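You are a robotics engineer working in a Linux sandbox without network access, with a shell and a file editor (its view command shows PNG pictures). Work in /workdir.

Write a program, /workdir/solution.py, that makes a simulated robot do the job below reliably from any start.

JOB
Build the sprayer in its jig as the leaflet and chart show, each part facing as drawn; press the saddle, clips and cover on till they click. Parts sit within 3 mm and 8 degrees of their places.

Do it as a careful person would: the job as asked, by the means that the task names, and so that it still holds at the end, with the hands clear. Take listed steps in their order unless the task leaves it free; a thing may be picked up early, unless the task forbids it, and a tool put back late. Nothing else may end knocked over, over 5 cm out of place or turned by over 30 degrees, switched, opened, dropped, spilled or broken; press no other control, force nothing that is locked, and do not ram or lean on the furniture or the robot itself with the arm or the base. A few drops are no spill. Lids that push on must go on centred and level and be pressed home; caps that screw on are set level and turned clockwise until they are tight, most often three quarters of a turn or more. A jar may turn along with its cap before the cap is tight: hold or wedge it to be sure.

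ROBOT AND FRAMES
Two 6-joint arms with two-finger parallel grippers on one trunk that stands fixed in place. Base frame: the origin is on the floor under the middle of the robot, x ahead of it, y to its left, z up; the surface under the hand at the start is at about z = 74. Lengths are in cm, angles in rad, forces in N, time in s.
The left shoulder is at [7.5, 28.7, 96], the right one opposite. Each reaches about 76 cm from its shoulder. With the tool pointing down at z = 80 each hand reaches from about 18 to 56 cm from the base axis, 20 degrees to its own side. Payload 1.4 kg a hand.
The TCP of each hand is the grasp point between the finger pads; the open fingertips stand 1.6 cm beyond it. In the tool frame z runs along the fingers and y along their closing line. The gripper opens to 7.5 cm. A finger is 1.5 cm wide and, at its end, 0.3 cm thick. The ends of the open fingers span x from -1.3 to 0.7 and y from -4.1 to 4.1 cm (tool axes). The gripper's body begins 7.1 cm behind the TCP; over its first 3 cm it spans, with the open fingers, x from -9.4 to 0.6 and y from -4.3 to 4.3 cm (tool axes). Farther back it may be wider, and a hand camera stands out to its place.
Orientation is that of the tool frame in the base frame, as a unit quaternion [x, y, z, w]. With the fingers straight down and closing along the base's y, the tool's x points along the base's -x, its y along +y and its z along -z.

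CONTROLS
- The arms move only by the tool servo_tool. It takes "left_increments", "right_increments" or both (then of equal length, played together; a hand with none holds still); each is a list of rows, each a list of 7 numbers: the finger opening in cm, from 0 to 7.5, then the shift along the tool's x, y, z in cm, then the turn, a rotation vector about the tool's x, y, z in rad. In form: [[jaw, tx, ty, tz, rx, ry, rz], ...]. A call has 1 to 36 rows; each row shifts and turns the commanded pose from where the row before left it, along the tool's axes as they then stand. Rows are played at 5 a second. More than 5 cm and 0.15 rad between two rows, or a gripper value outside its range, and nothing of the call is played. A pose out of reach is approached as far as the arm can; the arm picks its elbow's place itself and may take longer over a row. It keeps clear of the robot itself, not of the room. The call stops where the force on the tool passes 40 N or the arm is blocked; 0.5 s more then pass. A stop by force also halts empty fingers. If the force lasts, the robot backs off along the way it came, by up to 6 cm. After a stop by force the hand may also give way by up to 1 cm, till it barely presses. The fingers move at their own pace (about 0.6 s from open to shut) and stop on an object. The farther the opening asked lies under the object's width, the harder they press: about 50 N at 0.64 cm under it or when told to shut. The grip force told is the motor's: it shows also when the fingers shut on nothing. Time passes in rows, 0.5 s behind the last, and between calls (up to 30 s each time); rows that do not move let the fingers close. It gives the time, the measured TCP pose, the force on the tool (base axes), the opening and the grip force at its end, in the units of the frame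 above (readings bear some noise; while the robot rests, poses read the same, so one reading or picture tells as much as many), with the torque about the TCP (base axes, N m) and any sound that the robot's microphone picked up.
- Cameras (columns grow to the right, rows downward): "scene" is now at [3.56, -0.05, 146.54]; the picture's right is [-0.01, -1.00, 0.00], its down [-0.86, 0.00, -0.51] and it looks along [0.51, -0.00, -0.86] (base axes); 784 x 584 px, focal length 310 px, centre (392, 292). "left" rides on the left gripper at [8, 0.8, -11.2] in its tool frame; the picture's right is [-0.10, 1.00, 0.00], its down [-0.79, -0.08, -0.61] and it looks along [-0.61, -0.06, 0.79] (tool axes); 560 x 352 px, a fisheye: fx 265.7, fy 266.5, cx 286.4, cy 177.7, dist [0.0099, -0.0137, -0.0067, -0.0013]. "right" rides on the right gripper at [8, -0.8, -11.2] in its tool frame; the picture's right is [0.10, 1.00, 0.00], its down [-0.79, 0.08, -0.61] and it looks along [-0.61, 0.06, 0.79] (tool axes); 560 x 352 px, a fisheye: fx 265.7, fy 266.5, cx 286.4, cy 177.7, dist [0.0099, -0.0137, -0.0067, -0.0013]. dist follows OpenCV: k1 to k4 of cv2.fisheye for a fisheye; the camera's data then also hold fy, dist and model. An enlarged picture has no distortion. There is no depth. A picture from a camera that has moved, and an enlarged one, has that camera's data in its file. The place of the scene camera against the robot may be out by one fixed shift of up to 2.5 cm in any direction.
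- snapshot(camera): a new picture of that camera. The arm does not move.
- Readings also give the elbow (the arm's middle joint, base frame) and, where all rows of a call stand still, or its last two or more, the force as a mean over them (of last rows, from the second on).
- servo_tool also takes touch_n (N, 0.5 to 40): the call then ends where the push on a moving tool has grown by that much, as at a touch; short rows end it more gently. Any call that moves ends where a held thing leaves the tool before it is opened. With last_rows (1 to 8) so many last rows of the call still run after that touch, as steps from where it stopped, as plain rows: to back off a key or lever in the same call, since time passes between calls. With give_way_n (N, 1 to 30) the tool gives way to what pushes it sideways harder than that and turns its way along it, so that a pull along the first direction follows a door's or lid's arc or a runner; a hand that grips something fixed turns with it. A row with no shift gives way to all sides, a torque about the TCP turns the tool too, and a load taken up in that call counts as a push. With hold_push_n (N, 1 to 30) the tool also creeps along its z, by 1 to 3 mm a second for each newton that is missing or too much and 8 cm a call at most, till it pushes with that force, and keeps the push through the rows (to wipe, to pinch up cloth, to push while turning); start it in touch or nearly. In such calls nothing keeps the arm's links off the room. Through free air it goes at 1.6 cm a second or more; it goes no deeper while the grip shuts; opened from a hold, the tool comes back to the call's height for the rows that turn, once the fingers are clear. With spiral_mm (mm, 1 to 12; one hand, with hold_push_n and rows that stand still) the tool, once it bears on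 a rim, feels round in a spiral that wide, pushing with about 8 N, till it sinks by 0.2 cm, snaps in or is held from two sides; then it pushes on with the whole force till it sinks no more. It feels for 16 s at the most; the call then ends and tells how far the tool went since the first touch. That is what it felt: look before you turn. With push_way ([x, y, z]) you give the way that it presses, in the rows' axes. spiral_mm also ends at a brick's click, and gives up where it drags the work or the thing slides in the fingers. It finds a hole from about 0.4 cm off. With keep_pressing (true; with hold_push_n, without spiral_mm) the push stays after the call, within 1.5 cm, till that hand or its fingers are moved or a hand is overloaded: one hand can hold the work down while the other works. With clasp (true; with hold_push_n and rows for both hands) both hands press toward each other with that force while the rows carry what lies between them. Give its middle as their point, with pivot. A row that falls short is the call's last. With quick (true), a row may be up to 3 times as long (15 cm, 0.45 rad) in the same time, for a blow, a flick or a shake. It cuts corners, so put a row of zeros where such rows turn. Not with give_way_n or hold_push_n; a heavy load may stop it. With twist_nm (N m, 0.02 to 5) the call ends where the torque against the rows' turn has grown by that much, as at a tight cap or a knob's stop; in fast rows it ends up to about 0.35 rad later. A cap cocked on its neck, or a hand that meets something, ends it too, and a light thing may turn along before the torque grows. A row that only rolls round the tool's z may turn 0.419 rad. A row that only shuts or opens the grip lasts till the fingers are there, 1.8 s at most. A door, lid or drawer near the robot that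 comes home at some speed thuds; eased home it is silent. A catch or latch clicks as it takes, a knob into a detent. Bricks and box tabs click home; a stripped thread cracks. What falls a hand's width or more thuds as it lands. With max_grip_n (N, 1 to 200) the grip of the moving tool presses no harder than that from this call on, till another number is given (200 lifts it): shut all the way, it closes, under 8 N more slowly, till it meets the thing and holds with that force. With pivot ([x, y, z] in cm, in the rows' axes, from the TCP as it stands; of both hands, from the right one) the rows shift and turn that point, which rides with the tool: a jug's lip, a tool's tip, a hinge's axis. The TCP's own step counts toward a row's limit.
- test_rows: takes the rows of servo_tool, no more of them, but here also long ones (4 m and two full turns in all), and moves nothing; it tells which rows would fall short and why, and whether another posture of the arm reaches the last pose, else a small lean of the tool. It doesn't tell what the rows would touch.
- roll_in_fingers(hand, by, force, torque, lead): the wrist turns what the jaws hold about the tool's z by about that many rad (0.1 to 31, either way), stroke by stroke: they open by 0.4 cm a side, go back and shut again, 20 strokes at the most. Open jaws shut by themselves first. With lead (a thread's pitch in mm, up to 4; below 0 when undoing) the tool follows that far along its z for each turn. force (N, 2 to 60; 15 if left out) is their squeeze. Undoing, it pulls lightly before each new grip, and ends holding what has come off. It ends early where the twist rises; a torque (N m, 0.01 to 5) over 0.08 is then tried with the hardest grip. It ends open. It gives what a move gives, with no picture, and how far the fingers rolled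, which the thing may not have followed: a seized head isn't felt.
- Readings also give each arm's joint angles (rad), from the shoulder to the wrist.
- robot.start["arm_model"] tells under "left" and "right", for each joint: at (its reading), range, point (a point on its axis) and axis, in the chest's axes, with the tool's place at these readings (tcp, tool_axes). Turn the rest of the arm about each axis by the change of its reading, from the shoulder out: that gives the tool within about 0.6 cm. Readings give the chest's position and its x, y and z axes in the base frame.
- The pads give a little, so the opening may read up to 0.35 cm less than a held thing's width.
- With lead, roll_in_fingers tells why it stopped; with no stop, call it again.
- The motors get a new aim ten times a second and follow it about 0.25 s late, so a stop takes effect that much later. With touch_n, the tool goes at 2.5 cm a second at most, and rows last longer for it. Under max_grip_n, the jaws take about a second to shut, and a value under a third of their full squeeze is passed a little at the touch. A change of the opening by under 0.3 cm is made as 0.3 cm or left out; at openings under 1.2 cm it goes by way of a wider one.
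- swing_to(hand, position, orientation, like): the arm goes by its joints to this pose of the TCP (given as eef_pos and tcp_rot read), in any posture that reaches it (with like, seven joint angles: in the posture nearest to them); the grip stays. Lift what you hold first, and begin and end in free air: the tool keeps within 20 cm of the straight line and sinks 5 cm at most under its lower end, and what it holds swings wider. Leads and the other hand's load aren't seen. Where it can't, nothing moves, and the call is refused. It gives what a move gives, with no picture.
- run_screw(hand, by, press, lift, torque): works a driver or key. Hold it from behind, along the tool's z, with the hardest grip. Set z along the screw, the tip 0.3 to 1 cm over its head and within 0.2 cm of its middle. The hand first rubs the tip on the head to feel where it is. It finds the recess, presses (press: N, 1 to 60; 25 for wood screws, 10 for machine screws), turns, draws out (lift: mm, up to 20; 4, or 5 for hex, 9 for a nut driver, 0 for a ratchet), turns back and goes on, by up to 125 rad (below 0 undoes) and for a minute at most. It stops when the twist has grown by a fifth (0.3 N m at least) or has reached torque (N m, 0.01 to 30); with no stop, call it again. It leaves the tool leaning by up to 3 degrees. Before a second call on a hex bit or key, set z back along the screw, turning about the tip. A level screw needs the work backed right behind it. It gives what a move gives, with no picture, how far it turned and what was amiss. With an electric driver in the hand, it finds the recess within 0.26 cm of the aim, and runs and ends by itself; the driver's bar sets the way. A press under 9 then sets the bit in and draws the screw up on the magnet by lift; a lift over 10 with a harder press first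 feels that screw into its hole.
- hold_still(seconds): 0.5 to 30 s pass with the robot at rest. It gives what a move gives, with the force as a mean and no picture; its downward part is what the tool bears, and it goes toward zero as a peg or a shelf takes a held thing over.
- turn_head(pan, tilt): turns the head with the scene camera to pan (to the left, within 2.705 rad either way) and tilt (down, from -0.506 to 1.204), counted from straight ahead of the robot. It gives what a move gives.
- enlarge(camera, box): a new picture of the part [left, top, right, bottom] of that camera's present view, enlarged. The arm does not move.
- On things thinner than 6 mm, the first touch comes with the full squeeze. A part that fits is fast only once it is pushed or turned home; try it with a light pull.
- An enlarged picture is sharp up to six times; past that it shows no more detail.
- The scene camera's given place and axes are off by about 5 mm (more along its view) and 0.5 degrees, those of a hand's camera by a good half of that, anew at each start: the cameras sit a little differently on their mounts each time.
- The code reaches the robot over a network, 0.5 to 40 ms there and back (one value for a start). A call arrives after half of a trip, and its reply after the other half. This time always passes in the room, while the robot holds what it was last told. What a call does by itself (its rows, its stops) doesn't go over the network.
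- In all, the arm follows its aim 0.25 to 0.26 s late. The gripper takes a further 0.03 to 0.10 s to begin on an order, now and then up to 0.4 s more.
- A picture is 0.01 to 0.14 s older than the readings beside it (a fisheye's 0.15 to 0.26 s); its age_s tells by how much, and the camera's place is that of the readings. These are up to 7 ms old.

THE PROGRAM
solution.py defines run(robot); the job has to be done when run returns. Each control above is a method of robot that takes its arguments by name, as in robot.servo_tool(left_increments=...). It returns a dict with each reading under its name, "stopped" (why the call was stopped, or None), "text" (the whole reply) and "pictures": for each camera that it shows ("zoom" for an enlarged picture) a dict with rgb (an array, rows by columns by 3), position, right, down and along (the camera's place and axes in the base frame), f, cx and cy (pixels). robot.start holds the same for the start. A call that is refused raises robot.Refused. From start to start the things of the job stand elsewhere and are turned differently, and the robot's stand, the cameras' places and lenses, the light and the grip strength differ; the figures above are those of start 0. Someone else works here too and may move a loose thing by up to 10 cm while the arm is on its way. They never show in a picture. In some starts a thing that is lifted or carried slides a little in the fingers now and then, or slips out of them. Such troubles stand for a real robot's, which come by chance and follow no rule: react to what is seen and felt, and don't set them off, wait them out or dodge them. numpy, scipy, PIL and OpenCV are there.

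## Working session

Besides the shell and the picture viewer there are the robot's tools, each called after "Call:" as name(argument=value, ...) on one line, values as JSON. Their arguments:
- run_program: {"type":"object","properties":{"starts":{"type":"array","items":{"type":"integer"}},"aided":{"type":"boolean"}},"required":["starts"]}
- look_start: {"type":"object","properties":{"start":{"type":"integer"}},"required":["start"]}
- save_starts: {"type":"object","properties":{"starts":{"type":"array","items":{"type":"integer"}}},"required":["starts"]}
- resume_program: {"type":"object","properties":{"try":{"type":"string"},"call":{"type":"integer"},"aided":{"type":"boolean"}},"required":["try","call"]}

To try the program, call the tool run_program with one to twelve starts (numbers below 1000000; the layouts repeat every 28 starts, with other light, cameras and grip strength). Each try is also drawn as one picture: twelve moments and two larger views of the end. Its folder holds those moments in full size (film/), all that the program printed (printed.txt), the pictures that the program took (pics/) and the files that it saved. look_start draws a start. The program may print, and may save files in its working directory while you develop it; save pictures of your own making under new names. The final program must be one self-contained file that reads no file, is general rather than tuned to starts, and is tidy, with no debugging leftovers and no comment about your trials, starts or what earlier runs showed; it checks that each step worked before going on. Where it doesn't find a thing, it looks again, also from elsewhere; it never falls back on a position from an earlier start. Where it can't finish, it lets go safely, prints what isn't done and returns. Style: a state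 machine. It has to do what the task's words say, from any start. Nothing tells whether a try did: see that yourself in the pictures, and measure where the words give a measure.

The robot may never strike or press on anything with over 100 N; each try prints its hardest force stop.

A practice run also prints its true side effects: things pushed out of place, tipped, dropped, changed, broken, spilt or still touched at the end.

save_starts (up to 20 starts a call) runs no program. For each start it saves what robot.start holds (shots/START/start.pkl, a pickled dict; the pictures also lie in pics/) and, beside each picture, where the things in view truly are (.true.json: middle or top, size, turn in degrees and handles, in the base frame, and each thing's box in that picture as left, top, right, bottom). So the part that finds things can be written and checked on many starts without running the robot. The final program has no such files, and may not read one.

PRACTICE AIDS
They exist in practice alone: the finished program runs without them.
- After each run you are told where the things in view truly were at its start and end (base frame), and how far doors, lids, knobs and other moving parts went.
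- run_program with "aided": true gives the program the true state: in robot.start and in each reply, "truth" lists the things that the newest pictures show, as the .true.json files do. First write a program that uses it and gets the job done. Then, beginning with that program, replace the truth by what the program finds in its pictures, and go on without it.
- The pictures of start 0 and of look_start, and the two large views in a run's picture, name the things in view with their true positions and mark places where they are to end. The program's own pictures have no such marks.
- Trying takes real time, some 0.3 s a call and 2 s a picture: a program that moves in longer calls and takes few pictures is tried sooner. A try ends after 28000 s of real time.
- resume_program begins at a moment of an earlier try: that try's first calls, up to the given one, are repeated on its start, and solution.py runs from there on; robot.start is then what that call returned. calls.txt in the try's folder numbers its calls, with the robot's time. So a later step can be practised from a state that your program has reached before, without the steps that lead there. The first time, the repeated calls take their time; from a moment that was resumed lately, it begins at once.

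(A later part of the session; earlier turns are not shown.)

```bash
cd /workdir; cat src/f_finder.py src/g_bench.py
```

```text
# ---------------------------------------------------------------- height maps

class Relief:
    """The height of some things over a grid in the base frame."""
    CELL = 0.1
    LOW, HIGH = np.array([10.0, -80.0]), np.array([95.0, 80.0])

    def __init__(self, things=()):
        self.height = np.full(np.round((self.HIGH - self.LOW) / self.CELL).astype(int), TABLE_Z, np.float32)
        self.grown = {}
        for solid, T in things:
            for piece in solid.pieces:
                self.add(piece, T)

    def add(self, piece, T):
        corners = apply(T, piece.corners)
        low, high = self.cells(corners.min(0)), self.cells(corners.max(0)) + 1
        x, y = ((np.arange(low[i], high[i]) * self.CELL + self.LOW[i]).astype(np.float32) for i in (0, 1))
        normals = piece.normals @ T[:3, :3].T
        top, bottom = corners[:, 2].max(), -1e3
        for (a, b, c), d in zip(normals.tolist(), (piece.offsets + normals @ T[:3, 3] + 0.02).tolist()):
            level = (d - a * x[:, None] - b * y) / (c if abs(c) > 1e-3 else math.copysign(1e-3, c))
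            top, bottom = (top, np.maximum(bottom, level)) if math.copysign(1, c) < 0 else (np.minimum(top, level), bottom)
        patch = self.height[low[0]:high[0], low[1]:high[1]]
        np.maximum(patch, np.where(top >= bottom, top, 0), out=patch)

    def cells(self, points):
        index = np.rint((points[..., :2] - self.LOW) / self.CELL).astype(int)
        return np.clip(index, 0, np.array(self.height.shape) - 1)

    def under(self, points, margin=0.0):
        """The greatest height within a margin of each point; the least, for a margin below zero."""
        if margin and margin not in self.grown:
            side = 2 * round(abs(margin) / self.CELL) + 1
            shape = cv2.getStructuringElement(cv2.MORPH_ELLIPSE if side < 16 else cv2.MORPH_RECT, (side, side))
            self.grown[margin] = (cv2.dilate if margin > 0 else cv2.erode)(self.height, shape)
        index = self.cells(points)
        return self.grown.get(margin, self.height)[index[..., 0], index[..., 1]]

    def sunk(self, points, margin=0.0):
        """How deep the deepest of each set of points lies under the surface."""
        return (self.under(points, margin) - points[..., 2]).max(-1)


# ---------------------------------------------------------------- finding the large things

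class Plan:
    """A view redrawn as a map of the table's top."""
    CELL = 0.4

    def __init__(self, view, level=TABLE_Z + 0.8):
        self.x, self.y = (np.arange(Relief.LOW[i], Relief.HIGH[i], self.CELL) for i in (0, 1))
        self.view, self.level = view, level
        points = np.stack([*np.meshgrid(self.x, self.y, indexing='ij'), np.full((len(self.x), len(self.y)), level)], -1)
        small = view.whole(5.5)
        pixels = small.project(points)
        self.seen = small.shows(pixels, 0)
        self.colours = small.colours(pixels)
        u, v = chroma(self.colours)
        self.table = self.seen & (likeness(self.colours, PAINT['table']) > 0.3) & (v > 0.12)
        self.plain = (self.seen & (np.hypot(u, v) < 0.22) & (self.colours.mean(2) > 0.16)).astype(np.float32)

    def cells(self, points):
        return (points[..., :2] - Relief.LOW) / self.CELL

    def cover(self, mask, solid, T, value=1):
        """Paints what a thing hides of the map."""
        for piece in solid.pieces:
            flat = self.cells(self.view.on_level(self.view.project(apply(T, piece.corners)), self.level))
            cv2.fillConvexPoly(mask, cv2.convexHull(np.rint(flat[:, ::-1] * 8).astype(np.int32)), value, shift=3)
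        return mask

    def guesses(self, solid, z, yaws, taken, count):
        """The poses, best first, in which a solid's outline fits a plain patch that is not yet taken."""
        half = math.ceil(np.linalg.norm(solid.corners[:, :2], axis=1).max() / self.CELL) + 5
        evidence = np.where(taken, 0, np.where(self.table, -1, self.plain)).astype(np.float32)
        body = np.where(taken, -1, evidence).astype(np.float32)
        upright = np.zeros((2 * half + 1, 2 * half + 1), np.float32)
        for piece in solid.pieces:
            flat = np.rint((piece.corners[:, 1::-1] / self.CELL + half) * 8).astype(np.int32)
            cv2.fillConvexPoly(upright, cv2.convexHull(flat), 1, shift=3)
        found = []
        for yaw in yaws:
            inside = cv2.warpAffine(upright, cv2.getRotationMatrix2D((half, half), yaw / DEG, 1), upright.shape)
            border = cv2.dilate(inside, np.ones((7, 7))) - inside
            score = (cv2.filter2D(body, -1, inside / inside.sum()) - cv2.filter2D(evidence, -1, border / border.sum()))
            for _ in range(2):
                i, j = np.unravel_index(score.argmax(), score.shape)
                found.append((score[i, j], pose(rz(yaw), (self.x[i], self.y[j], z))))
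                score[max(0, i - 20):i + 20, max(0, j - 20):j + 20] = -9
        chosen = []
        for score, T in sorted(found, key=lambda f: -f[0]):
            if score > 0.6 and all(norm(T[:3, 3] - S[:3, 3]) > 4 or T[:3, 0] @ S[:3, 0] < 0.95 for S in chosen):
                chosen.append(T)
        return chosen[:count]

    def find(self, solid, z, yaws, taken, others, info):
        """Fits, best first, of a large thing that lies on the table."""
        fits = []
        for T in self.guesses(solid, z, yaws, taken, 4):
            view = self.view.around(apply(T, solid.middle), solid.radius + 3)
            view.others = others
            rough = fit_pose(solid, T, [view], info, reach=0.8, search=2.5, most=350)
            fits.append(fit_pose(solid, rough.T, [view], info, reach=0.3, mean=T, most=500))
        return sorted(fits, key=lambda fit: -fit.score)


# ---------------------------------------------------------------- finding the small parts

def spots(view, paint, where):
    """The places, clearest first, at which a view of about 10 pixels a cm shows a patch of this paint."""
    mask = (likeness(view.smooth(0.8), paint) > 0.55).astype(np.float32)
    share = cv2.GaussianBlur(mask, (0, 0), 4.5) + 0.2 * cv2.GaussianBlur(mask, (0, 0), 12)
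    rows, columns = np.nonzero((share > 0.2) & (share == cv2.dilate(share, np.ones((15, 15)))))
    order = np.argsort(-share[rows, columns])
    points = view.on_level(np.c_[columns, rows][order], TABLE_Z + 1.3)
    return points[where(points)]


def reaching_out(mask):
    """Those parts of a mask that run on along its border."""
    count, labels = cv2.connectedComponents(mask.astype(np.uint8))
    touches = np.bincount(np.r_[labels[0], labels[-1], labels[:, 0], labels[:, -1]], minlength=count)
    return mask & (touches[labels] > 12)


class Patch:
    """A small picture of a place, and how much better than the background each paint explains it."""

    def __init__(self, kind, view, point, span=2.0):
        self.kind, self.solid = kind, kind.solid
        self.view = view = view.around(point, span * kind.reach + 0.3, 88)
        self.rays = view.rays(view.pixels())
        _, behind, normals = cast(view.others, view.T[:3, 3], self.rays.reshape(-1, 3))
        behind, colours = behind.reshape(88, 88), view.smooth(0.4)
        explained = np.zeros((88, 88), np.float32)
        for paint in np.unique(behind):
            explained[behind == paint] = likeness(colours[behind == paint], paint)
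        plate = (behind == PAINT['grey']) & (normals[:, 2] > 0.9).reshape(88, 88)
        if plate.sum() > 2000:
            light = colours[plate].mean(1)
            explained[plate] *= np.interp(light / np.median(light), (0.4, 0.6, 1.3, 1.6), (0, 1, 1, 0.2))
        self.likes = {paint: likeness(colours, paint).astype(np.float32)
                      for paint in set(self.solid.paints) - {PAINT['any']}}
        for paint in set(self.likes) - {kind.paint}:
            explained[reaching_out(self.likes[paint] * (1 - explained) > 0.5)] = 1
        self.gains = {paint: np.log((0.08 + like) / (0.08 + 0.8 * explained)) for paint, like in self.likes.items()}
        self.spare = self.likes[kind.paint] * (1 - explained)
        self.likes[kind.paint] *= 1 - 0.5 * explained

    def paints(self, T, rays):
        return cast([(self.solid, T)], self.view.T[:3, 3], rays.reshape(-1, 3))[1].reshape(rays.shape[:2])

    def slide(self, T):
        """The evidence for a pose when it is shifted to where it fits best, and the shifted pose."""
        middle = self.view.on_level(np.full(2, 43.5), T[2, 3])
        paints = self.paints(pose(T[:3, :3], middle), self.rays[22:66, 22:66])
        score = sum(cv2.matchTemplate(gain, (paints == paint).astype(np.float32), cv2.TM_CCORR)
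                    for paint, gain in self.gains.items())
        row, column = np.unravel_index(score.argmax(), score.shape)
        return score[row, column], pose(T[:3, :3], self.view.on_level(np.array([column, row]) + 21.5, T[2, 3]))

    def judge(self, T):
        """The evidence for a pose, and from 0 to 1 how well the colours fit with none left over round it."""
        paints = self.paints(T, self.rays)
        masks = {paint: paints == paint for paint in self.likes if (paints == paint).any()}
        if not masks:
            return 0.0, 0.0
        inside = (paints > 0).astype(np.uint8)
        border = cv2.dilate(inside, np.ones((13, 13))) > cv2.dilate(inside, np.ones((3, 3)))
        share = np.average([self.likes[paint][mask].mean() for paint, mask in masks.items()],
                           weights=[mask.sum() ** 0.7 for mask in masks.values()])
        return (sum(self.gains[paint][mask].sum() for paint, mask in masks.items()),
                share * max(0.0, 1 - 1.5 * self.spare[border].mean()))

    def likely_poses(self, ground, count):
        """The best few poses that differ clearly, each also leaned where that helps."""
        floor = ground.under(self.view.on_level(np.full(2, 43.5), TABLE_Z + 1.5))
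        trials = [self.slide(shifted(T, floor * EZ)) for T in self.kind.ways_to_lie()]
        trials.sort(key=lambda trial: -trial[0] * (1 + 0.04 * (trial[1][2, 2] > 0.7)))
        chosen = []
        for score, T in trials:
            if len(chosen) < count and score > max(30, 0.65 * trials[0][0]):
                if all(self.kind.apart(T, other)[1] > 0.7 for _, other in chosen):
                    chosen.append((score, T))
        for score, T in chosen:
            leaned = T
            for angle in (0.35, 0.2, 0.2):
                turned = [self.slide(pose(turn(way * angle * axis) @ leaned[:3, :3], T[:3, 3]))
                          for axis in np.eye(3) for way in (-1, 1)]
                score, leaned = max(turned + [(score, leaned)], key=lambda trial: trial[0])
            yield [T, leaned] if self.kind.levelled(leaned)[1] > 0.1 else [T]


def settled(solid, T, eye, ground):
    """The pose moved along the line of sight till the solid rests on the ground."""
    ray = unit(T[:3, 3] - eye)
    for _ in range(3):
        T = shifted(T, ray * ground.sunk(apply(T, solid.corners), -0.4) / ray[2])
    return T


Sighting = namedtuple('Sighting', 'quality T')
FLIPS = pose([np.eye(3), rz(np.pi), rx(np.pi), ry(np.pi)])


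def resting_fit(kind, T, view, ground, height_error, search=0.0):
    """The part's pose near T, lying flat unless it clearly leans, and how well its edges fit."""
    solid, eye = kind.solid, view.T[:3, 3]
    T = settled(solid, T, eye, ground)
    free = fit_pose(solid, T, [view], spread((0.6, 0.6, 0.2 + height_error), 0.2), 0.35, search=search, most=300)
    T, lean = kind.levelled(free.T)
    corners = apply(free.T, solid.corners)
    unpropped = ground.under(corners, 0.5).max() < TABLE_Z + 0.1
    if lean > 0.1 and ground.sunk(corners, -0.4) > 0.2:
        free = free._replace(T=settled(solid, free.T, eye, ground))
    if lean > 0.3 and not unpropped:
        return free
    flat = fit_pose(solid, settled(solid, T, eye, ground), [view],
                    spread((0.4, 0.4, height_error), (0.006, 0.006, 0.2)), 0.2, most=300)
    return flat if flat.score > free.score - (0.2 if unpropped else 0.07) or lean < 0.06 else free


def faced(kind, T, views):
    """The pose T; for the jet, turned end for end if it would stand on its nose, or that shows at the other end."""
    if kind is not JET or abs(T[2, 1]) > 0.7:
        return T @ FLIPS[1] if kind is JET and T[2, 1] > 0 else T
    patches, rated = [Patch(kind, view, T[:3, 3], 1.3) for view in views], []
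    for start in (T, T @ FLIPS[1]):
        fit = fit_pose(kind.solid, start, views, spread(0.15, 0.03), 0.35, search=0.3)
        rated.append(fit.count * (fit.score - 0.35) + sum(patch.judge(fit.T)[0] for patch in patches) / 140)
    note('faced', rated[0] - rated[1])  #dev
    return T @ FLIPS[1] if rated[1] > rated[0] + 0.4 else T


def sight(kind, view, point, ground, height_error, expected=None):
    """The best explanation of what lies at a point as a part of this kind; in doubt it lies upright, or as expected.

    A part is only expected in a near view, where its edges tell more than its colours.
    """
    close, edge_share = view.around(point, 2 * kind.reach + 1), 0.4 if expected is None else 0.8
    fits = [] if expected is None else [resting_fit(kind, expected, close, ground, height_error, 0.8)]
    for rank, poses in enumerate(Patch(kind, view, point).likely_poses(ground, 8)):
        fits += [resting_fit(kind, T, close, ground, height_error) for T in poses]
        if rank > 1 and max(fit.score for fit in fits) > max(0.7, edge_share):
            break
    if not fits:
        return Sighting(0.0, None)
    best = max(fits, key=lambda fit: fit.score)
    fits += [best._replace(T=best.T @ flip) for flip in FLIPS[1:] if kind.thin]
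    patch = Patch(kind, view, best.T[:3, 3], 1.3)
    rated = []
    for fit in fits:
        evidence, agreement = patch.judge(fit.T)
        bias = (1 + 0.04 * (fit.T[2, 2] > 0.7)) * (1 - 0.03 * (kind.levelled(fit.T)[1] > 0.1))
        bias *= 1 + 0.08 * (expected is not None and kind.apart(fit.T, expected)[1] < 0.3)
        rated.append((max(evidence, 0) * (1 - edge_share * (1 - fit.score)) * bias, Sighting(fit.score * agreement, fit.T)))
    return max(rated, key=lambda entry: entry[0])[1]


def find_parts(kinds, view, ground, where, known, ghosts, slots):
    """The best sighting for each of these kinds, no two in one place; None where there is none.

    ghosts are the kinds and places of sightings that did not hold up; the like of them counts for less.
    slots are the poses in which the kitting boards can hold some kinds; these are looked at, too.
    """
    sightings, small = [], view.whole(10.5)
    for kind in dict.fromkeys(kinds):
        points = spots(small, kind.paint, where)[:40]
        ranked = sorted(((Patch(kind, view, point).spare[32:56, 32:56].mean(), point) for point in points),
                        key=lambda entry: -entry[0])
        tried, seen = [], []
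        if kind in slots and view.shows(view.project(slots[kind][:3, 3]), 30):
            quality, T = sight(kind, view, slots[kind][:3, 3], ground, 0.05, slots[kind])
            seen.append(Sighting(quality * (1 + 0.5 * (kind.apart(T, slots[kind])[0] < 0.8)), T))
        for spare, point in ranked:
            if spare > 0.02 and len(tried) < 7 and all(norm(point - p) > 0.6 * kind.solid.radius for p in tried):
                tried.append(point)
                seen.append(sight(kind, view, point, ground, 0.05))
        for quality, T in seen:
            refuted = sum(other is kind and norm(place - T[:3, 3]) < 1.5 for other, place in ghosts) if quality else 0
            sightings.append((kind, Sighting(quality * 0.6 ** refuted, T)))
    found, taken = [None] * len(kinds), list(known)
    for kind, (quality, T) in sorted(sightings, key=lambda s: -s[1].quality):
        free = [i for i, other in enumerate(kinds) if other is kind and found[i] is None]
        if free and quality > 0.15 and not any(overlap(kind.solid, T, *other) for other in taken):
            found[free[0]] = Sighting(quality, T)
            taken.append((kind.solid, T))
    return found


def overlap(a, A, b, B):
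    """Whether two small solids would be in one place."""
    def inside(solid, T, other, S):
        points = apply(inv(S) @ T, np.vstack([solid.middles, (solid.corners + solid.middle) / 2]))
        return (((points > other.lo - 0.1) & (points < other.hi + 0.1)).all(1)).mean() > 0.25
    return inside(a, A, b, B) or inside(b, B, a, A)


# ---------------------------------------------------------------- what is believed of the bench

ROBOT_FRONT, ROBOT_PLATE_Z = 19.5, 91.0


class Part:
    """One part of the sprayer: where it is, if that is known, and whether it is built in."""

    def __init__(self, name, kind):
        self.name, self.kind, self.solid = name, kind, kind.solid
        self.T, self.last_seen, self.measured, self.confirmed = None, None, False, False
        self.built, self.clicked, self.stays = False, False, False
        self.failures, self.presses = [], []

    def middle(self):
        return apply(self.T, self.solid.middle)

    def lose(self):
        self.T, self.last_seen = None, self.last_seen if self.T is None else self.middle()
        self.measured = self.confirmed = False


class Bench:
    """The jig, the kitting boards, the parts, and what stands behind them."""

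    def __init__(self):
        self.parts = [Part(name, kind) for name, kind in LEAFLET]
        self.shell = self.parts[0]
        self.jig, self.boards = None, {}
        self.scene_camera, self.ghosts = None, []
        self.top, self.walls = None, Relief().height
        self.walls[:round((ROBOT_FRONT - Relief.LOW[0]) / Relief.CELL)] = ROBOT_PLATE_Z

    def seat(self, part):
        """The pose that a part has when it is built in."""
        shell = self.shell.T if self.shell.built else self.jig @ pose(at=SHELL_IN_JIG)
        return shell @ pose(at=SEATS.get(part.name, (0, 0, 0)))

    def rest(self, part):
        """How a part comes to rest in its seat: the jet has only one rib under it, and dips its nose."""
        return self.seat(part) @ JET_DIP if part.kind is JET else self.seat(part)

    def astray(self, part, T):
        """The shift and the turn of a pose from the part's rest; the jet's dip leaves it less room to turn sideways."""
        rest = self.rest(part)
        error = twist_between(rest, part.kind.nearest_twin(T, rest), rest[:3, 3])
        return error[:3], error[3:] * ((0.6, 0.6, 1.5) if part.kind is JET else 1)

    def things(self, but=()):
        return ([(JIG, self.jig)] * (self.jig is not None) + [(KITTING_BOARDS[side], T) for side, T in self.boards.items()]
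                + [(p.solid, p.T) for p in self.parts if p.T is not None and p not in but])

    def backdrop(self, but=()):
        return [(TABLE, pose())] + self.things(but)

    def relief(self, but=(), built=()):
        """The height of everything, with some parts left out and some as if they were built in."""
        relief = Relief(self.things(but) + [(p.solid, self.seat(p)) for p in built])
        np.maximum(relief.height, self.walls, out=relief.height)
        return relief

    def work(self):
        """The jig with all that is built in it, as one solid in the jig's frame."""
        return Solid(JIG.pieces + [piece.placed(inv(self.jig) @ part.T)
                                   for part in self.parts if part.built for piece in part.solid.pieces])

    def follow_shell(self, view):
        """Shifts the shell, and all that is in it, to where a hand's camera sees it in the jig."""
        hand, pivot, fits = view.others[-1], self.shell.T[:3, 3], []
        for solid, T, info, search in ((SHELL.solid, self.shell.T, spread(0.4, 0.012), 0.8),
                                       (JIG, self.jig, spread((0.2, 0.2, 0.02), (0.001, 0.001, 0.01)), 0.3)):
            view.others = [thing for thing in self.backdrop() if thing[0] is not solid] + [hand]
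            fits.append(fit_pose(solid, T, [view], info, 0.25, pivot, search))
            change = T @ inv(fits[-1].T)
            view.T = change @ view.T
        note('SHELL', fits[0].score, fits[1].score, twist_between(self.shell.T, change @ self.shell.T, pivot) / (1, 1, 1, DEG, DEG, DEG))  #dev
        for part in self.parts:
            if part.built and min(fit.score for fit in fits) > 0.45:
                part.T = change @ part.T

    def unseated(self, view):
        """The small parts that count as built in, but which a hand's camera doesn't show in their seats."""
        hand, parts = view.others[-1], []
        for part in self.parts:
            if part.built and not part.kind.large:
                view.others = self.backdrop([part]) + [hand]
                fit = fit_pose(part.solid, part.T, [view], spread((0.3, 0.3, 0.1), (0.03, 0.03, 0.12)), 0.3, search=0.3)
                shift, angle = map(norm, self.astray(part, fit.T))
                parts += [part] * bool(fit.score < (0.22 if part.kind is CELL else 0.32) or shift > 0.25 or angle > 7 * DEG)
        return parts

    def ground(self):
        """What a small part can come to lie on."""
        plates = [(Solid(KITTING_BOARDS[side].pieces[:1]), T) for side, T in self.boards.items()]
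        return Relief([(JIG, self.jig)] + plates + [(p.solid, p.T) for p in self.parts
                                                    if p.T is not None and (p.kind.large or p.built)])

    def on_table(self, points):
        """How far inside the table's free top each point lies."""
        index = np.rint((points[..., :2] - Relief.LOW) / Plan.CELL).astype(int)
        index = np.clip(index, 0, np.array(self.top.shape) - 1)
        return self.top[index[..., 0], index[..., 1]]

    def find_jig(self, view):
        """Finds the jig in the scene camera's view and takes it as the measure of level and height."""
        plan = Plan(view)
        fits = plan.find(JIG, TABLE_Z + PLATE, np.arange(-30, 31, 5) * DEG, np.zeros(plan.table.shape, bool),
                         [(TABLE, pose())], spread((2, 2, 1.5), (0.01, 0.01, 0.06)))
        if not fits or fits[0].score < 0.4:
            return False
        seen = fits[0].T
        jig = moved(seen, np.r_[0, 0, 0, rotvec(aligning(seen[:3, 2], EZ))], view.T[:3, 3])
        self.jig = shifted(jig, EZ * (TABLE_Z + PLATE - jig[2, 3]))
        self.scene_camera = inv(seen) @ view.T
        return True

    def find_large(self, view):
        """Finds the loose large things and the free part of the table's top."""
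        plan = Plan(view)
        self.boards = {}
        loose = [p for p in self.parts if p.kind.large and not p.built]
        for part in loose:
            part.T = None
        taken = plan.cover(np.zeros(plan.table.shape, np.uint8), JIG, self.jig)

        def best_fits(solid):
            fits = plan.find(solid, TABLE_Z - solid.lo[2], np.arange(0, 360, 6) * DEG, taken,
                             self.backdrop(), spread((1.5, 1.5, 0.3), (0.03, 0.03, 0.06)))
            return [fit._replace(T=settled(solid, fit.T, view.T[:3, 3], Relief())) for fit in fits[:1] if fit.score > 0.55]

        for part in loose[::-1]:
            for fit in best_fits(part.solid):
                part.T = fit.T
                plan.cover(taken, part.solid, fit.T)
        for _ in KITTING_BOARDS:
            options = [(fit, side) for side, solid in KITTING_BOARDS.items() if side not in self.boards for fit in best_fits(solid)]
            if options:
                fit, side = max(options, key=lambda option: option[0].score)
                level = pose(aligning(fit.T[:3, 2], EZ) @ fit.T[:3, :3], (*fit.T[:2, 3], TABLE_Z + 0.8))
                self.boards[side] = fit_pose(KITTING_BOARDS[side], level, [view.around(level[:3, 3], 16)],
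                                             spread((1, 1, 0.01), (1e-3, 1e-3, 0.03))).T
                plan.cover(taken, KITTING_BOARDS[side], fit.T)
        if self.top is None:
            self.outline(plan.table | (taken > 0), plan)

    def outline(self, free, plan):
        """Takes the free top from a map of it; what borders on it at the back is kept clear of."""
        free = cv2.morphologyEx(free.astype(np.uint8), cv2.MORPH_CLOSE, np.ones((5, 5)))
        free = cv2.morphologyEx(free, cv2.MORPH_OPEN, np.ones((7, 7)))
        edge = max(cv2.findContours(free, cv2.RETR_EXTERNAL, cv2.CHAIN_APPROX_SIMPLE)[0], key=cv2.contourArea)
        free = cv2.drawContours(np.zeros_like(free), [edge], -1, 1, cv2.FILLED)
        free = cv2.morphologyEx(free, cv2.MORPH_CLOSE, np.ones((17, 17)))
        inside, outside = (cv2.distanceTransform(mask, cv2.DIST_L2, 3) * plan.CELL for mask in (free, 1 - free))
        behind = outside * (plan.x[:, None] > 55)
        self.top = inside - outside - 10 * behind
        walls = (TABLE_Z + np.minimum(4 * behind, 30)).astype(np.float32)
        self.walls = np.maximum(self.walls, cv2.resize(walls, self.walls.shape[::-1]))

    def find_small(self, view, parts):
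        """Looks for these lost small parts in a view, on the table and then along its edge."""
        view.others = self.backdrop()
        slots = {kind: self.boards[side] @ pose(at=place) for kind, (side, place) in SLOTS.items() if side in self.boards}
        for where in (lambda points: self.on_table(points) > 0, lambda points: abs(self.on_table(points) + 1) < 1.5):
            parts = [part for part in parts if part.T is None]
            known = [(p.solid, p.T) for p in self.parts if p.T is not None and not p.kind.large]
            found = find_parts([part.kind for part in parts], view, self.ground(), where, known, self.ghosts, slots)
            for part, seen in zip(parts, found):
                part.T = seen and seen.T

    def survey(self, view):
        """Finds the loose things in the scene camera's view; parts that are still where they were are kept."""
        view.T = self.jig @ self.scene_camera
        self.find_large(view)
        small = [p for p in self.parts if not p.kind.large and not p.built and not p.measured]
        for part in small:
            if part.T is not None:
                close = view.around(part.T[:3, 3], 2 * part.kind.reach + 1)
                close.others = self.backdrop([part])
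                if fit_pose(part.solid, part.T, [close], spread(0.4, 0.03), 0.3, search=0.8, most=300).score < 0.5:
                    part.lose()
        self.find_small(view, [part for part in small if part.T is None])

    def dismiss(self, part):
        """Forgets where a part was believed to be, and trusts the like of that sighting less."""
        self.ghosts.append((part.kind, part.T[:3, 3]))
        part.lose()

    def in_shell(self, part):
        """Whether a part lies in or on the shell in the jig."""
        if part is self.shell or not self.shell.built:
            return False
        point = apply(part.T, part.kind.weight_at)
        return Relief([(SHELL.solid, self.shell.T)]).under(point, 0.2) > TABLE_Z and point[2] > TABLE_Z + 2.5
```

```bash
cd /workdir; cat src/i_hand.py; sed -n 1,110p src/e_models.py
```

```text
# ---------------------------------------------------------------- moving an arm and looking with its camera

# For each joint: its backlash, how far its friction lets it trail its command, and its stiffness in N cm.
PLAY = np.array([0.002, 0, 0, 0, 0.002, 0])
TRAIL = np.array([0.002, 0.0065, 0.005, 0.004, 0.004, 0.003])
STIFFNESS = np.array([8000, 8000, 8000, 1000, 1000, 1000])
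LEANS = np.array([moved(pose(), np.r_[0, 0, 0, angle * DEG * unit(axis)], 0.8 * EZ)
                  for angle in range(8) for axis in itertools.product((0, -1, 1), repeat=3) if any(axis)])


class Stopped(Exception):
    """A move did not run to its end."""


class Arm:
    """One arm. Its poses are corrected by the calibration, and near the work by a bias that the camera measures."""

    def __init__(self, robot, name):
        self.robot, self.name, self.side = robot, name, SIDES[name]
        self.offsets, self.mount, self.bias = np.zeros(6), camera_mount(self.side), pose()
        lens = robot.start['pictures'][name]
        self.lens = lens['f'], np.array([lens['cx'], lens['cy']]), np.array(lens['rgb'].shape[1::-1])
        self.links = None
        self.read(robot.start)
        self.command = self.motors
        self.jaw, self.parked, self.clicks = WIDE_OPEN, False, 0

    def read(self, reply):
        """Takes the joint angles, refined by the finer reading of the tool's place."""
        angles = np.delete(reply[self.name + '_joint angles'], 2)
        place = np.array(reply[self.name + '_eef_pos'])
        J = jacobian(self.side, angles, place)[:3]
        miss = place - forward(self.side, angles)[:3, 3]
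        self.motors = angles + J.T @ np.linalg.solve(J @ J.T + 200 * np.eye(3), miss)
        self.links = self.motors if self.links is None else np.clip(self.links, self.motors - PLAY, self.motors + PLAY)
        self.gap, self.force = reply[self.name + '_finger_gap'], np.array(reply[self.name + '_contact_force'])

    @property
    def joints(self):
        return self.links + sag(self.side, self.links) + self.offsets

    @property
    def T(self):
        return self.bias @ forward(self.side, self.joints)

    def send(self, rows, **options):
        for first in range(0, len(rows), 36):
            reply = self.robot.servo_tool(**{self.name + '_increments': rows[first:first + 36]}, **options)
            self.read(reply)
            self.clicks += len(re.findall('snap|click', str(reply.get('heard'))))
            note_reply(reply)  #dev
            if reply['stopped'] or 'out of reach' in reply['text']:
                self.command = self.motors
                raise Stopped(reply['stopped'])

    def resume(self):
        """After a stop, lets the arm and the fingers come to rest."""
        self.send([[self.jaw] + [0.0] * 6] * 4)
        self.command = self.motors

    def play(self, commands, pace, rest=1):
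        """Commands the motors through these angles, easing in and out, at up to pace cm a row."""
        commands = np.vstack([self.command, np.clip(commands, JOINT_LO + 0.03, JOINT_HI - 0.03)])
        tools = forward(self.side, commands)
        cost = [max(norm(step[:3, 3]) / pace, norm(rotvec(step)) / min(0.12, 0.06 * pace), 1e-6)
                for step in inv(tools[:-1]) @ tools[1:]]
        marks, count = np.r_[0, np.cumsum(cost)], math.ceil(sum(cost))
        speeds = np.r_[0.3, 0.7, np.ones(count - 2), 0.7, 0.3] if count > 1 else np.ones(1)
        times = np.r_[0, np.cumsum(speeds)] * marks[-1] / speeds.sum()
        tools = forward(self.side, np.stack([np.interp(times, marks, angles) for angles in commands.T], 1))
        rows = [[self.jaw, *step[:3, 3].tolist(), *rotvec(step).tolist()] for step in inv(tools[:-1]) @ tools[1:]]
        self.command, self.parked = commands[-1], False
        self.send(rows + [[self.jaw] + [0.0] * 6] * rest)

    def follow(self, waypoints, pace, learn=0.0):
        """Moves the joints through these angles; each first takes up its backlash and its friction.

        In free air, a share of what they miss is learnt as an error in where their command is believed to be.
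        """
        lead = self.motors - self.links + np.clip(self.command - self.motors, -TRAIL, TRAIL)
        commands, last = [], self.links
        for links in waypoints - self.offsets - sag(self.side, waypoints - self.offsets):
            lead = np.where(np.abs(links - last) > 2e-4, np.sign(links - last) * (TRAIL + 0.8 * PLAY), lead)
            commands += [last + lead] * (not commands) + [links + lead]
            last = links
        self.play(commands, pace)
        self.command = self.command - learn * np.clip(last - self.links, -0.008, 0.008)

    def attainable(self, goal):
        """The goal, leaned about the fingertips as little as it takes for the arm to reach it."""
        tools = goal @ LEANS
        return tools[reachable(self.side, inv(self.bias) @ tools).argmax()]

    def relax(self):
        """Takes back whatever push the command still has."""
        self.play([self.motors + np.clip(self.command - self.motors, -TRAIL, TRAIL)], 1.0, 0)

    def line(self, goal, pace=1.2, learn=0.0):
        """Moves the tool in a straight line."""
        start, goal = self.T, self.attainable(goal)
        tools = np.array([blend(start, goal, f) for f in np.linspace(0, 1, 2 + int(norm((goal - start)[:3, 3])))[1:]])
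        self.follow(inverse(self.side, inv(self.bias) @ tools)[0], pace, learn)

    def wrist_turn(self, shift, yaw=0.0):
        """The turn of the last three joints that shifts the tool over the table and turns it about the vertical."""
        J = jacobian(self.side, self.joints, self.T[:3, 3])[[0, 1, 5], 3:] * [[1], [1], [8]]
        return np.r_[0, 0, 0, np.linalg.solve(J.T @ J + 2 * np.eye(3), J.T @ [shift[0], shift[1], 8 * yaw])]

    def steer(self, goal, within, learn=0.0):
        """Turns the wrist till the tool is over the goal, unless it is already; tells whether it was."""
        error = twist_between(self.T, goal, self.T[:3, 3])
        there = norm(error[:2]) < within and abs(error[5]) < within / 6
        if not there:
            self.follow((self.joints + self.wrist_turn(error, error[5]))[None], 1.0, learn)
        return there

    def settle(self, goal, within=0.05, height=0.15):
        """Corrects the tool's place till it is at the goal; the last bit is left to the wrist."""
        goal = self.attainable(goal)
        for _ in range(5):
            error = twist_between(self.T, goal, goal[:3, 3])
            if abs(error[2]) > height or norm(error[:2]) > 0.35 or norm(error[3:5]) > 0.025:
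                self.line(goal, learn=0.4)
            elif self.steer(goal, within, 0.6):
                return

    def reach(self, goal, within=0.05, height=0.15):
        self.line(goal)
        self.settle(goal, within, height)

    def travel(self, goal, relief, load=np.zeros((0, 3)), clearance=2.0):
        """Swings to a pose by the joints, lifting the hand and its load over what stands in the way."""
        self.bias = pose()
        goal = self.attainable(goal)
        if not len(load):
            self.command = self.motors + np.clip(self.command - self.motors, -TRAIL, TRAIL)
        fingers = [finger_cloud(gap, 0, FINGER_CORNERS) for gap in (self.gap, self.jaw)]
        cloud = np.vstack([BODY_POINTS[self.side], *fingers, load])
        share = np.linspace(0, 1, 61)[:, None]
        direct = forward(self.side, self.joints + share * (inverse(self.side, goal)[0] - self.joints))
        inward = unit((shoulder(self.side) - direct[:, :3, 3]) * (1, 1, 0)) * np.sin(np.pi * share)
        routes = []
        for pull in (0, 5, 10, 15):
            tools = shifted(direct, pull * inward)
            lift = np.maximum(0, relief.sunk(apply(tools, cloud), 1.2) + clearance)
            routes.append((lift.max() + 0.2 * pull, tools, lift))
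        _, tools, lift = min(routes, key=lambda route: route[0])
        height = np.pad(tools[:, 2, 3] + lift, 1, 'edge')
        height = np.max([height[:-2], height[1:-1], height[2:]], 0)
        tools[:, 2, 3] = np.minimum(np.maximum.accumulate(height), np.maximum.accumulate(height[::-1])[::-1])
        self.follow(inverse(self.side, np.concatenate([tools, [goal]]))[0], 3.0 if len(load) else 4.2, 0.3)
        if norm((self.T - goal)[:3, 3]) > 1.0:
            note('TRAVEL MISS', (self.T - goal)[:3, 3])  #dev
            self.resume()

    def park(self, relief):
        """Moves the hand out of the other's way and out of the scene camera's view."""
        if not self.parked:
            self.travel(pose(DOWN, (24, 58 * self.side, 100)), relief, clearance=4.0)
            self.parked = True

    def set_jaw(self, opening, force=None):
        self.jaw = float(np.clip(opening, 0, WIDE_OPEN))
        self.send([[self.jaw] + [0.0] * 6] * 3, **({'max_grip_n': force} if force else {}))

    def push(self, force, point, pace=0.8):
        """Sets the command as far beyond the present one as it takes to press on a point with this force."""
        torques = jacobian(self.side, self.joints, point)[:3].T @ force
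        self.play(self.command + np.linspace(0, 1, 5)[1:, None] * torques / STIFFNESS, pace, 2)

    def press(self, point, force):
        """Presses down on a point with this force; tells whether something clicked.

        The soft joints leave the tool so far behind its command that the robot may call the arm blocked.
        """
        touching, self.clicks = self.command, 0
        try:
            self.push(-force * EZ, point, min(force / 4, 4.5))
            note('push', force, (self.T[:3, 3] - point), self.force, self.clicks)  #dev
            self.play([touching], 1.5)
        except Stopped:
            self.resume()
            self.play([touching], 1.5)
        return self.clicks > 0

    def correct(self, change, view):
        """Takes it that the hand, and the view that it has just taken, truly lie changed by so much."""
        self.bias, view.T = change @ self.bias, change @ view.T
        view.others[-1] = self.hand()

    def hand(self):
        return hand_solid(max(self.gap, 0)), self.T

    def camera(self):
        return self.T @ self.mount

    def look(self, point, radius, others):
        """An enlarged view of what lies within a radius of a point, with the things known to be in it."""
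        to = apply(inv(self.camera()), point)
        f, centre, size = self.lens
        half = np.array([f * min(0.62, math.atan(radius / norm(to))), 10])
        centre = np.clip(centre + f * angle_between(to, EZ) * unit(to[:2]), half, size - half)
        box = np.rint(np.r_[centre - half, centre + half]).astype(int).tolist()
        view = View.of(self.robot.enlarge(camera=self.name, box=box)['pictures']['zoom'])
        view.T, view.others = self.camera(), others + [self.hand()]
        return view


# ---------------------------------------------------------------- calibration

Glimpse = namedtuple('Glimpse', 'arm links whiten camera')


class Calibration:
    """Finds the joints' offsets, the cameras' mounts and the jig's place from views of the jig and the fingers."""
    POSTURES = [(15, 0, 0, 12), (5, 0, 55, 11), (20, 0, -60, 10), (35, 0, 10, 8), (0, 18, -35, 8), (25, -15, 85, 8),
                (30, 15, -90, 8), (-10, -15, 15, 8), (25, 0, 35, 9), (25, 0, -30, 9), (40, 0, 60, 9), (40, 0, -60, 9)]
    JIG_SCALE = 0.993
    DOUBT = np.r_[np.tile(np.repeat([0.035, 0.25, 0.006], [6, 3, 3]), 2), 2.0, 2.0, 0.015]

    def __init__(self, arms, bench):
        self.arms, self.bench, self.first_guess = arms, bench, bench.jig
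        self.jig_views, self.finger_views = [], []
        self.unknowns = np.zeros(len(self.DOUBT))

    def viewpoints(self, arm):
        """Poses over the jig, turned many ways, from which the hand's camera looks at it."""
        for tilt, roll, yaw, height in self.POSTURES:
            middle = self.bench.jig[:3, 3]
            heading = math.atan2(*(middle - shoulder(arm.side))[1::-1])
            rot = rz(heading) @ ry(-tilt * DEG) @ rx(arm.side * roll * DEG) @ rz(arm.side * yaw * DEG) @ DOWN
            camera = pose(rot, height * EZ) @ camera_mount(arm.side)
            aim = camera[:3, 3] - camera[:3, 2] * camera[2, 3] / camera[2, 2]
            T = pose(rot, middle - 0.7 * aim + height * EZ)
            q, slack = inverse(arm.side, T)
            if slack > 1.5 and np.minimum(q - JOINT_LO, JOINT_HI - q).min() > 0.12:
                yield T

    def observe(self, arm):
        """Measures the jig and the fingers from where the arm stands; tells whether the jig was found."""
        jig = self.bench.jig
        view = arm.look(jig[:3, 3], 15, [(TABLE, pose()), (JIG, jig)])
        hand, view.others = view.others[2], [view.others[0], view.others[2]]
        small, tcp = view.cut(np.zeros(2), view.size, 0.5), arm.T[:3, 3]
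        fit = fit_pose(JIG, jig, [small], spread(2.5, 0.08), reach=1.5, pivot=tcp, search=3.5, most=400)
        for reach, picture in ((0.6, small), (0.2, view)):
            fit = fit_pose(JIG, fit.T, [picture], spread(2.5, 0.08), reach=reach, pivot=tcp)
        if fit.score < 0.45:
            return False
        links, camera = arm.joints - arm.offsets, inv(fit.T) @ view.T
        camera[:3, 3] *= self.JIG_SCALE
        self.jig_views.append(Glimpse(arm, links, self.whitener(fit, 0.05, 0.002), camera))
        view.others = [(TABLE, pose()), (JIG, fit.T)]
        fit = fit_pose(*hand, [view], spread(0.4, 0.02), reach=0.25, pivot=tcp, search=0.6)
        if fit.score > 0.5 and fit.count > 20:
            self.finger_views.append(Glimpse(arm, links, self.whitener(fit, 0.1, 0.03), inv(fit.T) @ view.T))
        self.solve()
        return True

    @staticmethod
    def whitener(fit, shift, rot):
        return np.linalg.inv(np.linalg.cholesky(np.linalg.inv(fit.info) + np.linalg.inv(spread(shift, rot))))

    def adopt(self, unknowns):
        for arm, own in zip(self.arms.values(), unknowns[:24].reshape(2, 12)):
            arm.offsets, arm.mount = own[:6], camera_mount(arm.side) @ pose(turn(own[9:]), own[6:9])
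        self.bench.jig = moved(self.first_guess, np.r_[unknowns[24:26], 0, 0, 0, unknowns[26]], self.first_guess[:3, 3])

    def misfits(self, unknowns):
        self.adopt(unknowns)
        rows = []
        for views in (self.jig_views, self.finger_views):
            for arm, links, whiten, camera in views:
                tool = forward(arm.side, links + arm.offsets)
                seen = (self.bench.jig if views is self.jig_views else tool) @ camera
                rows.append(whiten @ twist_between(tool @ arm.mount, seen, tool[:3, 3]))
        return np.array(rows)

    def solve(self):
        weights = 1.0
        for _ in range(3):
            misfits = self.misfits(self.unknowns)
            slopes = np.stack([((self.misfits(self.unknowns + 0.01 * step) - misfits) * weights).ravel() / 0.01
                               for step in np.diag(self.DOUBT)], 1)
            change = np.linalg.solve(slopes.T @ slopes + np.eye(len(self.DOUBT)),
                                     -slopes.T @ (misfits * weights).ravel() - self.unknowns / self.DOUBT)
            self.unknowns = self.unknowns + change * self.DOUBT
            weights = 1 / np.sqrt(1 + (self.misfits(self.unknowns) ** 2).sum(1, keepdims=True) / 25)
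# ---------------------------------------------------------------- shapes of the things
# Frame of the sprayer: x from the handle to the barrel, y from the jet to the motor,
# z up from the shell's rim. Each part's own frame has these axes when it is seated.

TABLE_Z = 74.0
PLATE = 1.0
SHELL_IN_JIG = (0.02, 0.04, 2.95)
BARREL = 6.0
HANDLE_POSTS = [(2.0, 8.3), (2.0, 0.9), (-8.14, 8.31), (-8.14, 1.3)]
BARREL_POSTS = [(8.15, 10.0), (3.85, 10.0), (7.965, 1.2), (8.05, -9.8), (3.94, -9.8)]


def rounded(x, y, radius, grow=0.0):
    """Outline of a rectangle with round corners, grown on every side."""
    corners = [(x[1] - radius, y[1] - radius), (x[0] + radius, y[1] - radius),
               (x[0] + radius, y[0] + radius), (x[1] - radius, y[0] + radius)]
    angles = (np.arange(4)[:, None] + np.arange(5) / 4) * np.pi / 2
    return (np.array(corners)[:, None] + (radius + grow) * np.stack([np.cos(angles), np.sin(angles)], -1)
            ).reshape(-1, 2)


def handle_outline(grow=0.0, back=2.99):
    return rounded((-9.25, back), (0.19, 9.31), 1.36, grow)


def window_outline(grow=0.0):
    return rounded((-7.23, 1.29), (1.70, 5.70), 0.89, grow)


def loft(loops, paint, sharp=True):
    """A closed band whose cross sections run through the loops, given as (outline, level)."""
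    sections = np.stack([ring(outline, 2, level) for outline, level in loops], 1)
    return [Piece(a, b, paint, sharp=sharp) for a, b in zip(sections, np.roll(sections, -1, 0))]


def chamfered(axis, face, way, thick, span, floor, top, chamfer, paint):
    """A wall that faces against way along the axis, with a lead-in at its top."""
    profile = [(face, floor), (face + way * thick, floor), (face + way * thick, top),
               (face + way * chamfer, top), (face, top - chamfer)]
    return prism(profile, 1 - axis, *span, paint)


def guides(axis, middle, half, thick, span, floor, top):
    return [chamfered(axis, middle + way * half, way, thick, span, floor, top, 0.15, 'grey') for way in (-1, 1)]


def cradle(axis, place, half, bed, ribs, floor, top=-0.05):
    """Ribs across the axis and two end stops round a part with these half sizes."""
    thin = half[axis] < 0.5
    pieces = guides(1 - axis, place[1 - axis], half[1 - axis], 0.21,
                    about(place[axis], min(0.6, half[axis] + 0.21)), floor, -0.4)
    for rib in ribs:
        spans = [about(place[axis], half[axis]), about(rib, 0.205)]
        pieces += guides(axis, place[axis], half[axis], 0.21 if thin else 0.3, spans[1], floor, top)
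        pieces.append(box(spans[axis], spans[1 - axis], (floor, bed), 'grey'))
    return pieces


def ledges(axis, place, reach, bed, floor, top):
    """The two pockets that take the legs of a clip whose width lies along the axis."""
    pieces = []
    for way in (-1, 1):
        spans = [about(place[axis], 0.657), sorted(place[1 - axis] + way * np.array(reach))]
        pieces += guides(axis, place[axis], 0.657, 0.25, spans[1], floor, top)
        pieces.append(box(spans[axis], spans[1 - axis], (floor, bed), 'grey'))
    return pieces


SEATS = {'water pump': (BARREL, 2.053, 0.14), 'pump motor': (BARREL, 6.706, 0.04),
         'inlet valve': (BARREL, -5.994, 0.29), 'inline filter': (BARREL, -2.294, 0.045),
         'brass jet': (BARREL, -9.551, 0.047), 'lamp board': (BARREL, -7.947, 0.05),
         'trigger switch': (2.143, 4.003, 0.27), 'battery cell': (-3.276, 7.509, 0.25),
         'charging board': (-8.09, 4.702, 0.0), 'control board': (-3.022, 0.768, 0.0),
         'far cell clip': (-1.77, 7.509, 0.6), 'near cell clip': (-4.778, 7.509, 0.6),
         'motor saddle': (BARREL, 6.706, 0.64), 'vented cover': (0, 0, 0)}


def shell_solid():
    deep, floor = -2.3, -1.64
    pieces = [rod(1.42, 0, 2.13, 2.89, 'grey', (-6.02, 0.05), bevel=0.1),
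              prism(circle(0.3, (-6.02, 0.05), 8), 0, 1.6, 2.13, 'grey', sharp=False)]
    for way in (-1, 1):
        end = [(3.25, 0), (8.75, 0), (8.5, -1.2), (7.2, -2.2), (4.8, -2.2), (3.5, -1.2)]
        pieces += [box(sorted(BARREL + way * np.array([2.75, 3.05])), (-11.1, 11.1), (-0.5, 0), 'grey'),
                   box(sorted(BARREL + way * np.array([3.05, 3.25])), (-0.24, 9.38), (-0.5, 0), 'grey'),
                   prism(end, 1, *sorted((way * 10.7, way * 11.1)), 'grey')]
    for a in np.arange(8) * np.pi / 8:
        section = [(BARREL + r * math.cos(t), -0.45 - (r - 1.0) * math.sin(t))
                   for r, t in ((2.75, a), (3.05, a), (3.05, a + np.pi / 8), (2.75, a + np.pi / 8))]
        pieces.append(prism(section, 1, -11.1, 11.1, 'grey', sharp=False))
    for outer, inner, low in ((handle_outline(), handle_outline(-0.31), floor),
                              (window_outline(0.31), window_outline(), -1.95)):
        pieces += loft([(outer, low), (outer, 0), (inner, 0), (inner, low)], 'grey')
    pieces += loft([(handle_outline(-0.2), -1.95), (handle_outline(), floor), (window_outline(0.1), floor),
                    (window_outline(0.1), -1.95)], 'grey', sharp=False)
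    for outside, inside, way in ((0.19, 0.5, 1), (9.31, 9.0, -1)):
        pieces += [box((1.4, 2.9), sorted((outside, inside)), (floor, 0), 'grey'),
                   prism([(2.9, inside), (1.9, inside), (2.9, inside + way)], 2, floor, 0, 'grey', sharp=False)]
    for posts, top in ((BARREL_POSTS, 1.165), (HANDLE_POSTS, 1.05)):
        pieces += [rod(0.265, 2, -1.5, top, 'grey', at, sides=12) for at in posts]
    pieces += cradle(0, SEATS['pump motor'], (1.387, 2.136), -1.31, (8.307, 5.104), deep)
    pieces += cradle(0, SEATS['water pump'], (1.336, 1.784), -1.16, (3.252, 1.851), deep)
    pieces += cradle(0, SEATS['inline filter'], (0.935, 1.63), -0.855, (-1.196, -3.39), deep)
    pieces += cradle(0, SEATS['inlet valve'], (0.937, 1.136), -0.76, (-5.243, -6.746), deep)
    pieces += cradle(0, SEATS['brass jet'], (0.835, 0.836), -0.753, (-9.149,), deep)
    pieces += cradle(1, SEATS['lamp board'], (1.738, 0.113), -1.55, (4.546, 7.454), deep)
    pieces += cradle(1, SEATS['battery cell'], (3.294, 0.938), -0.653, (-0.368, -6.184), floor, top=0.26)
    pieces += cradle(0, SEATS['trigger switch'], (0.354, 1.435), -0.75, (5.0, 3.0), floor)
    pieces += cradle(1, SEATS['control board'], (3.548, 0.113), -1.3, (0.187, -6.231), floor)
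    pieces += cradle(0, SEATS['charging board'], (0.113, 2.04), -1.3, (6.41, 3.0), floor)
```

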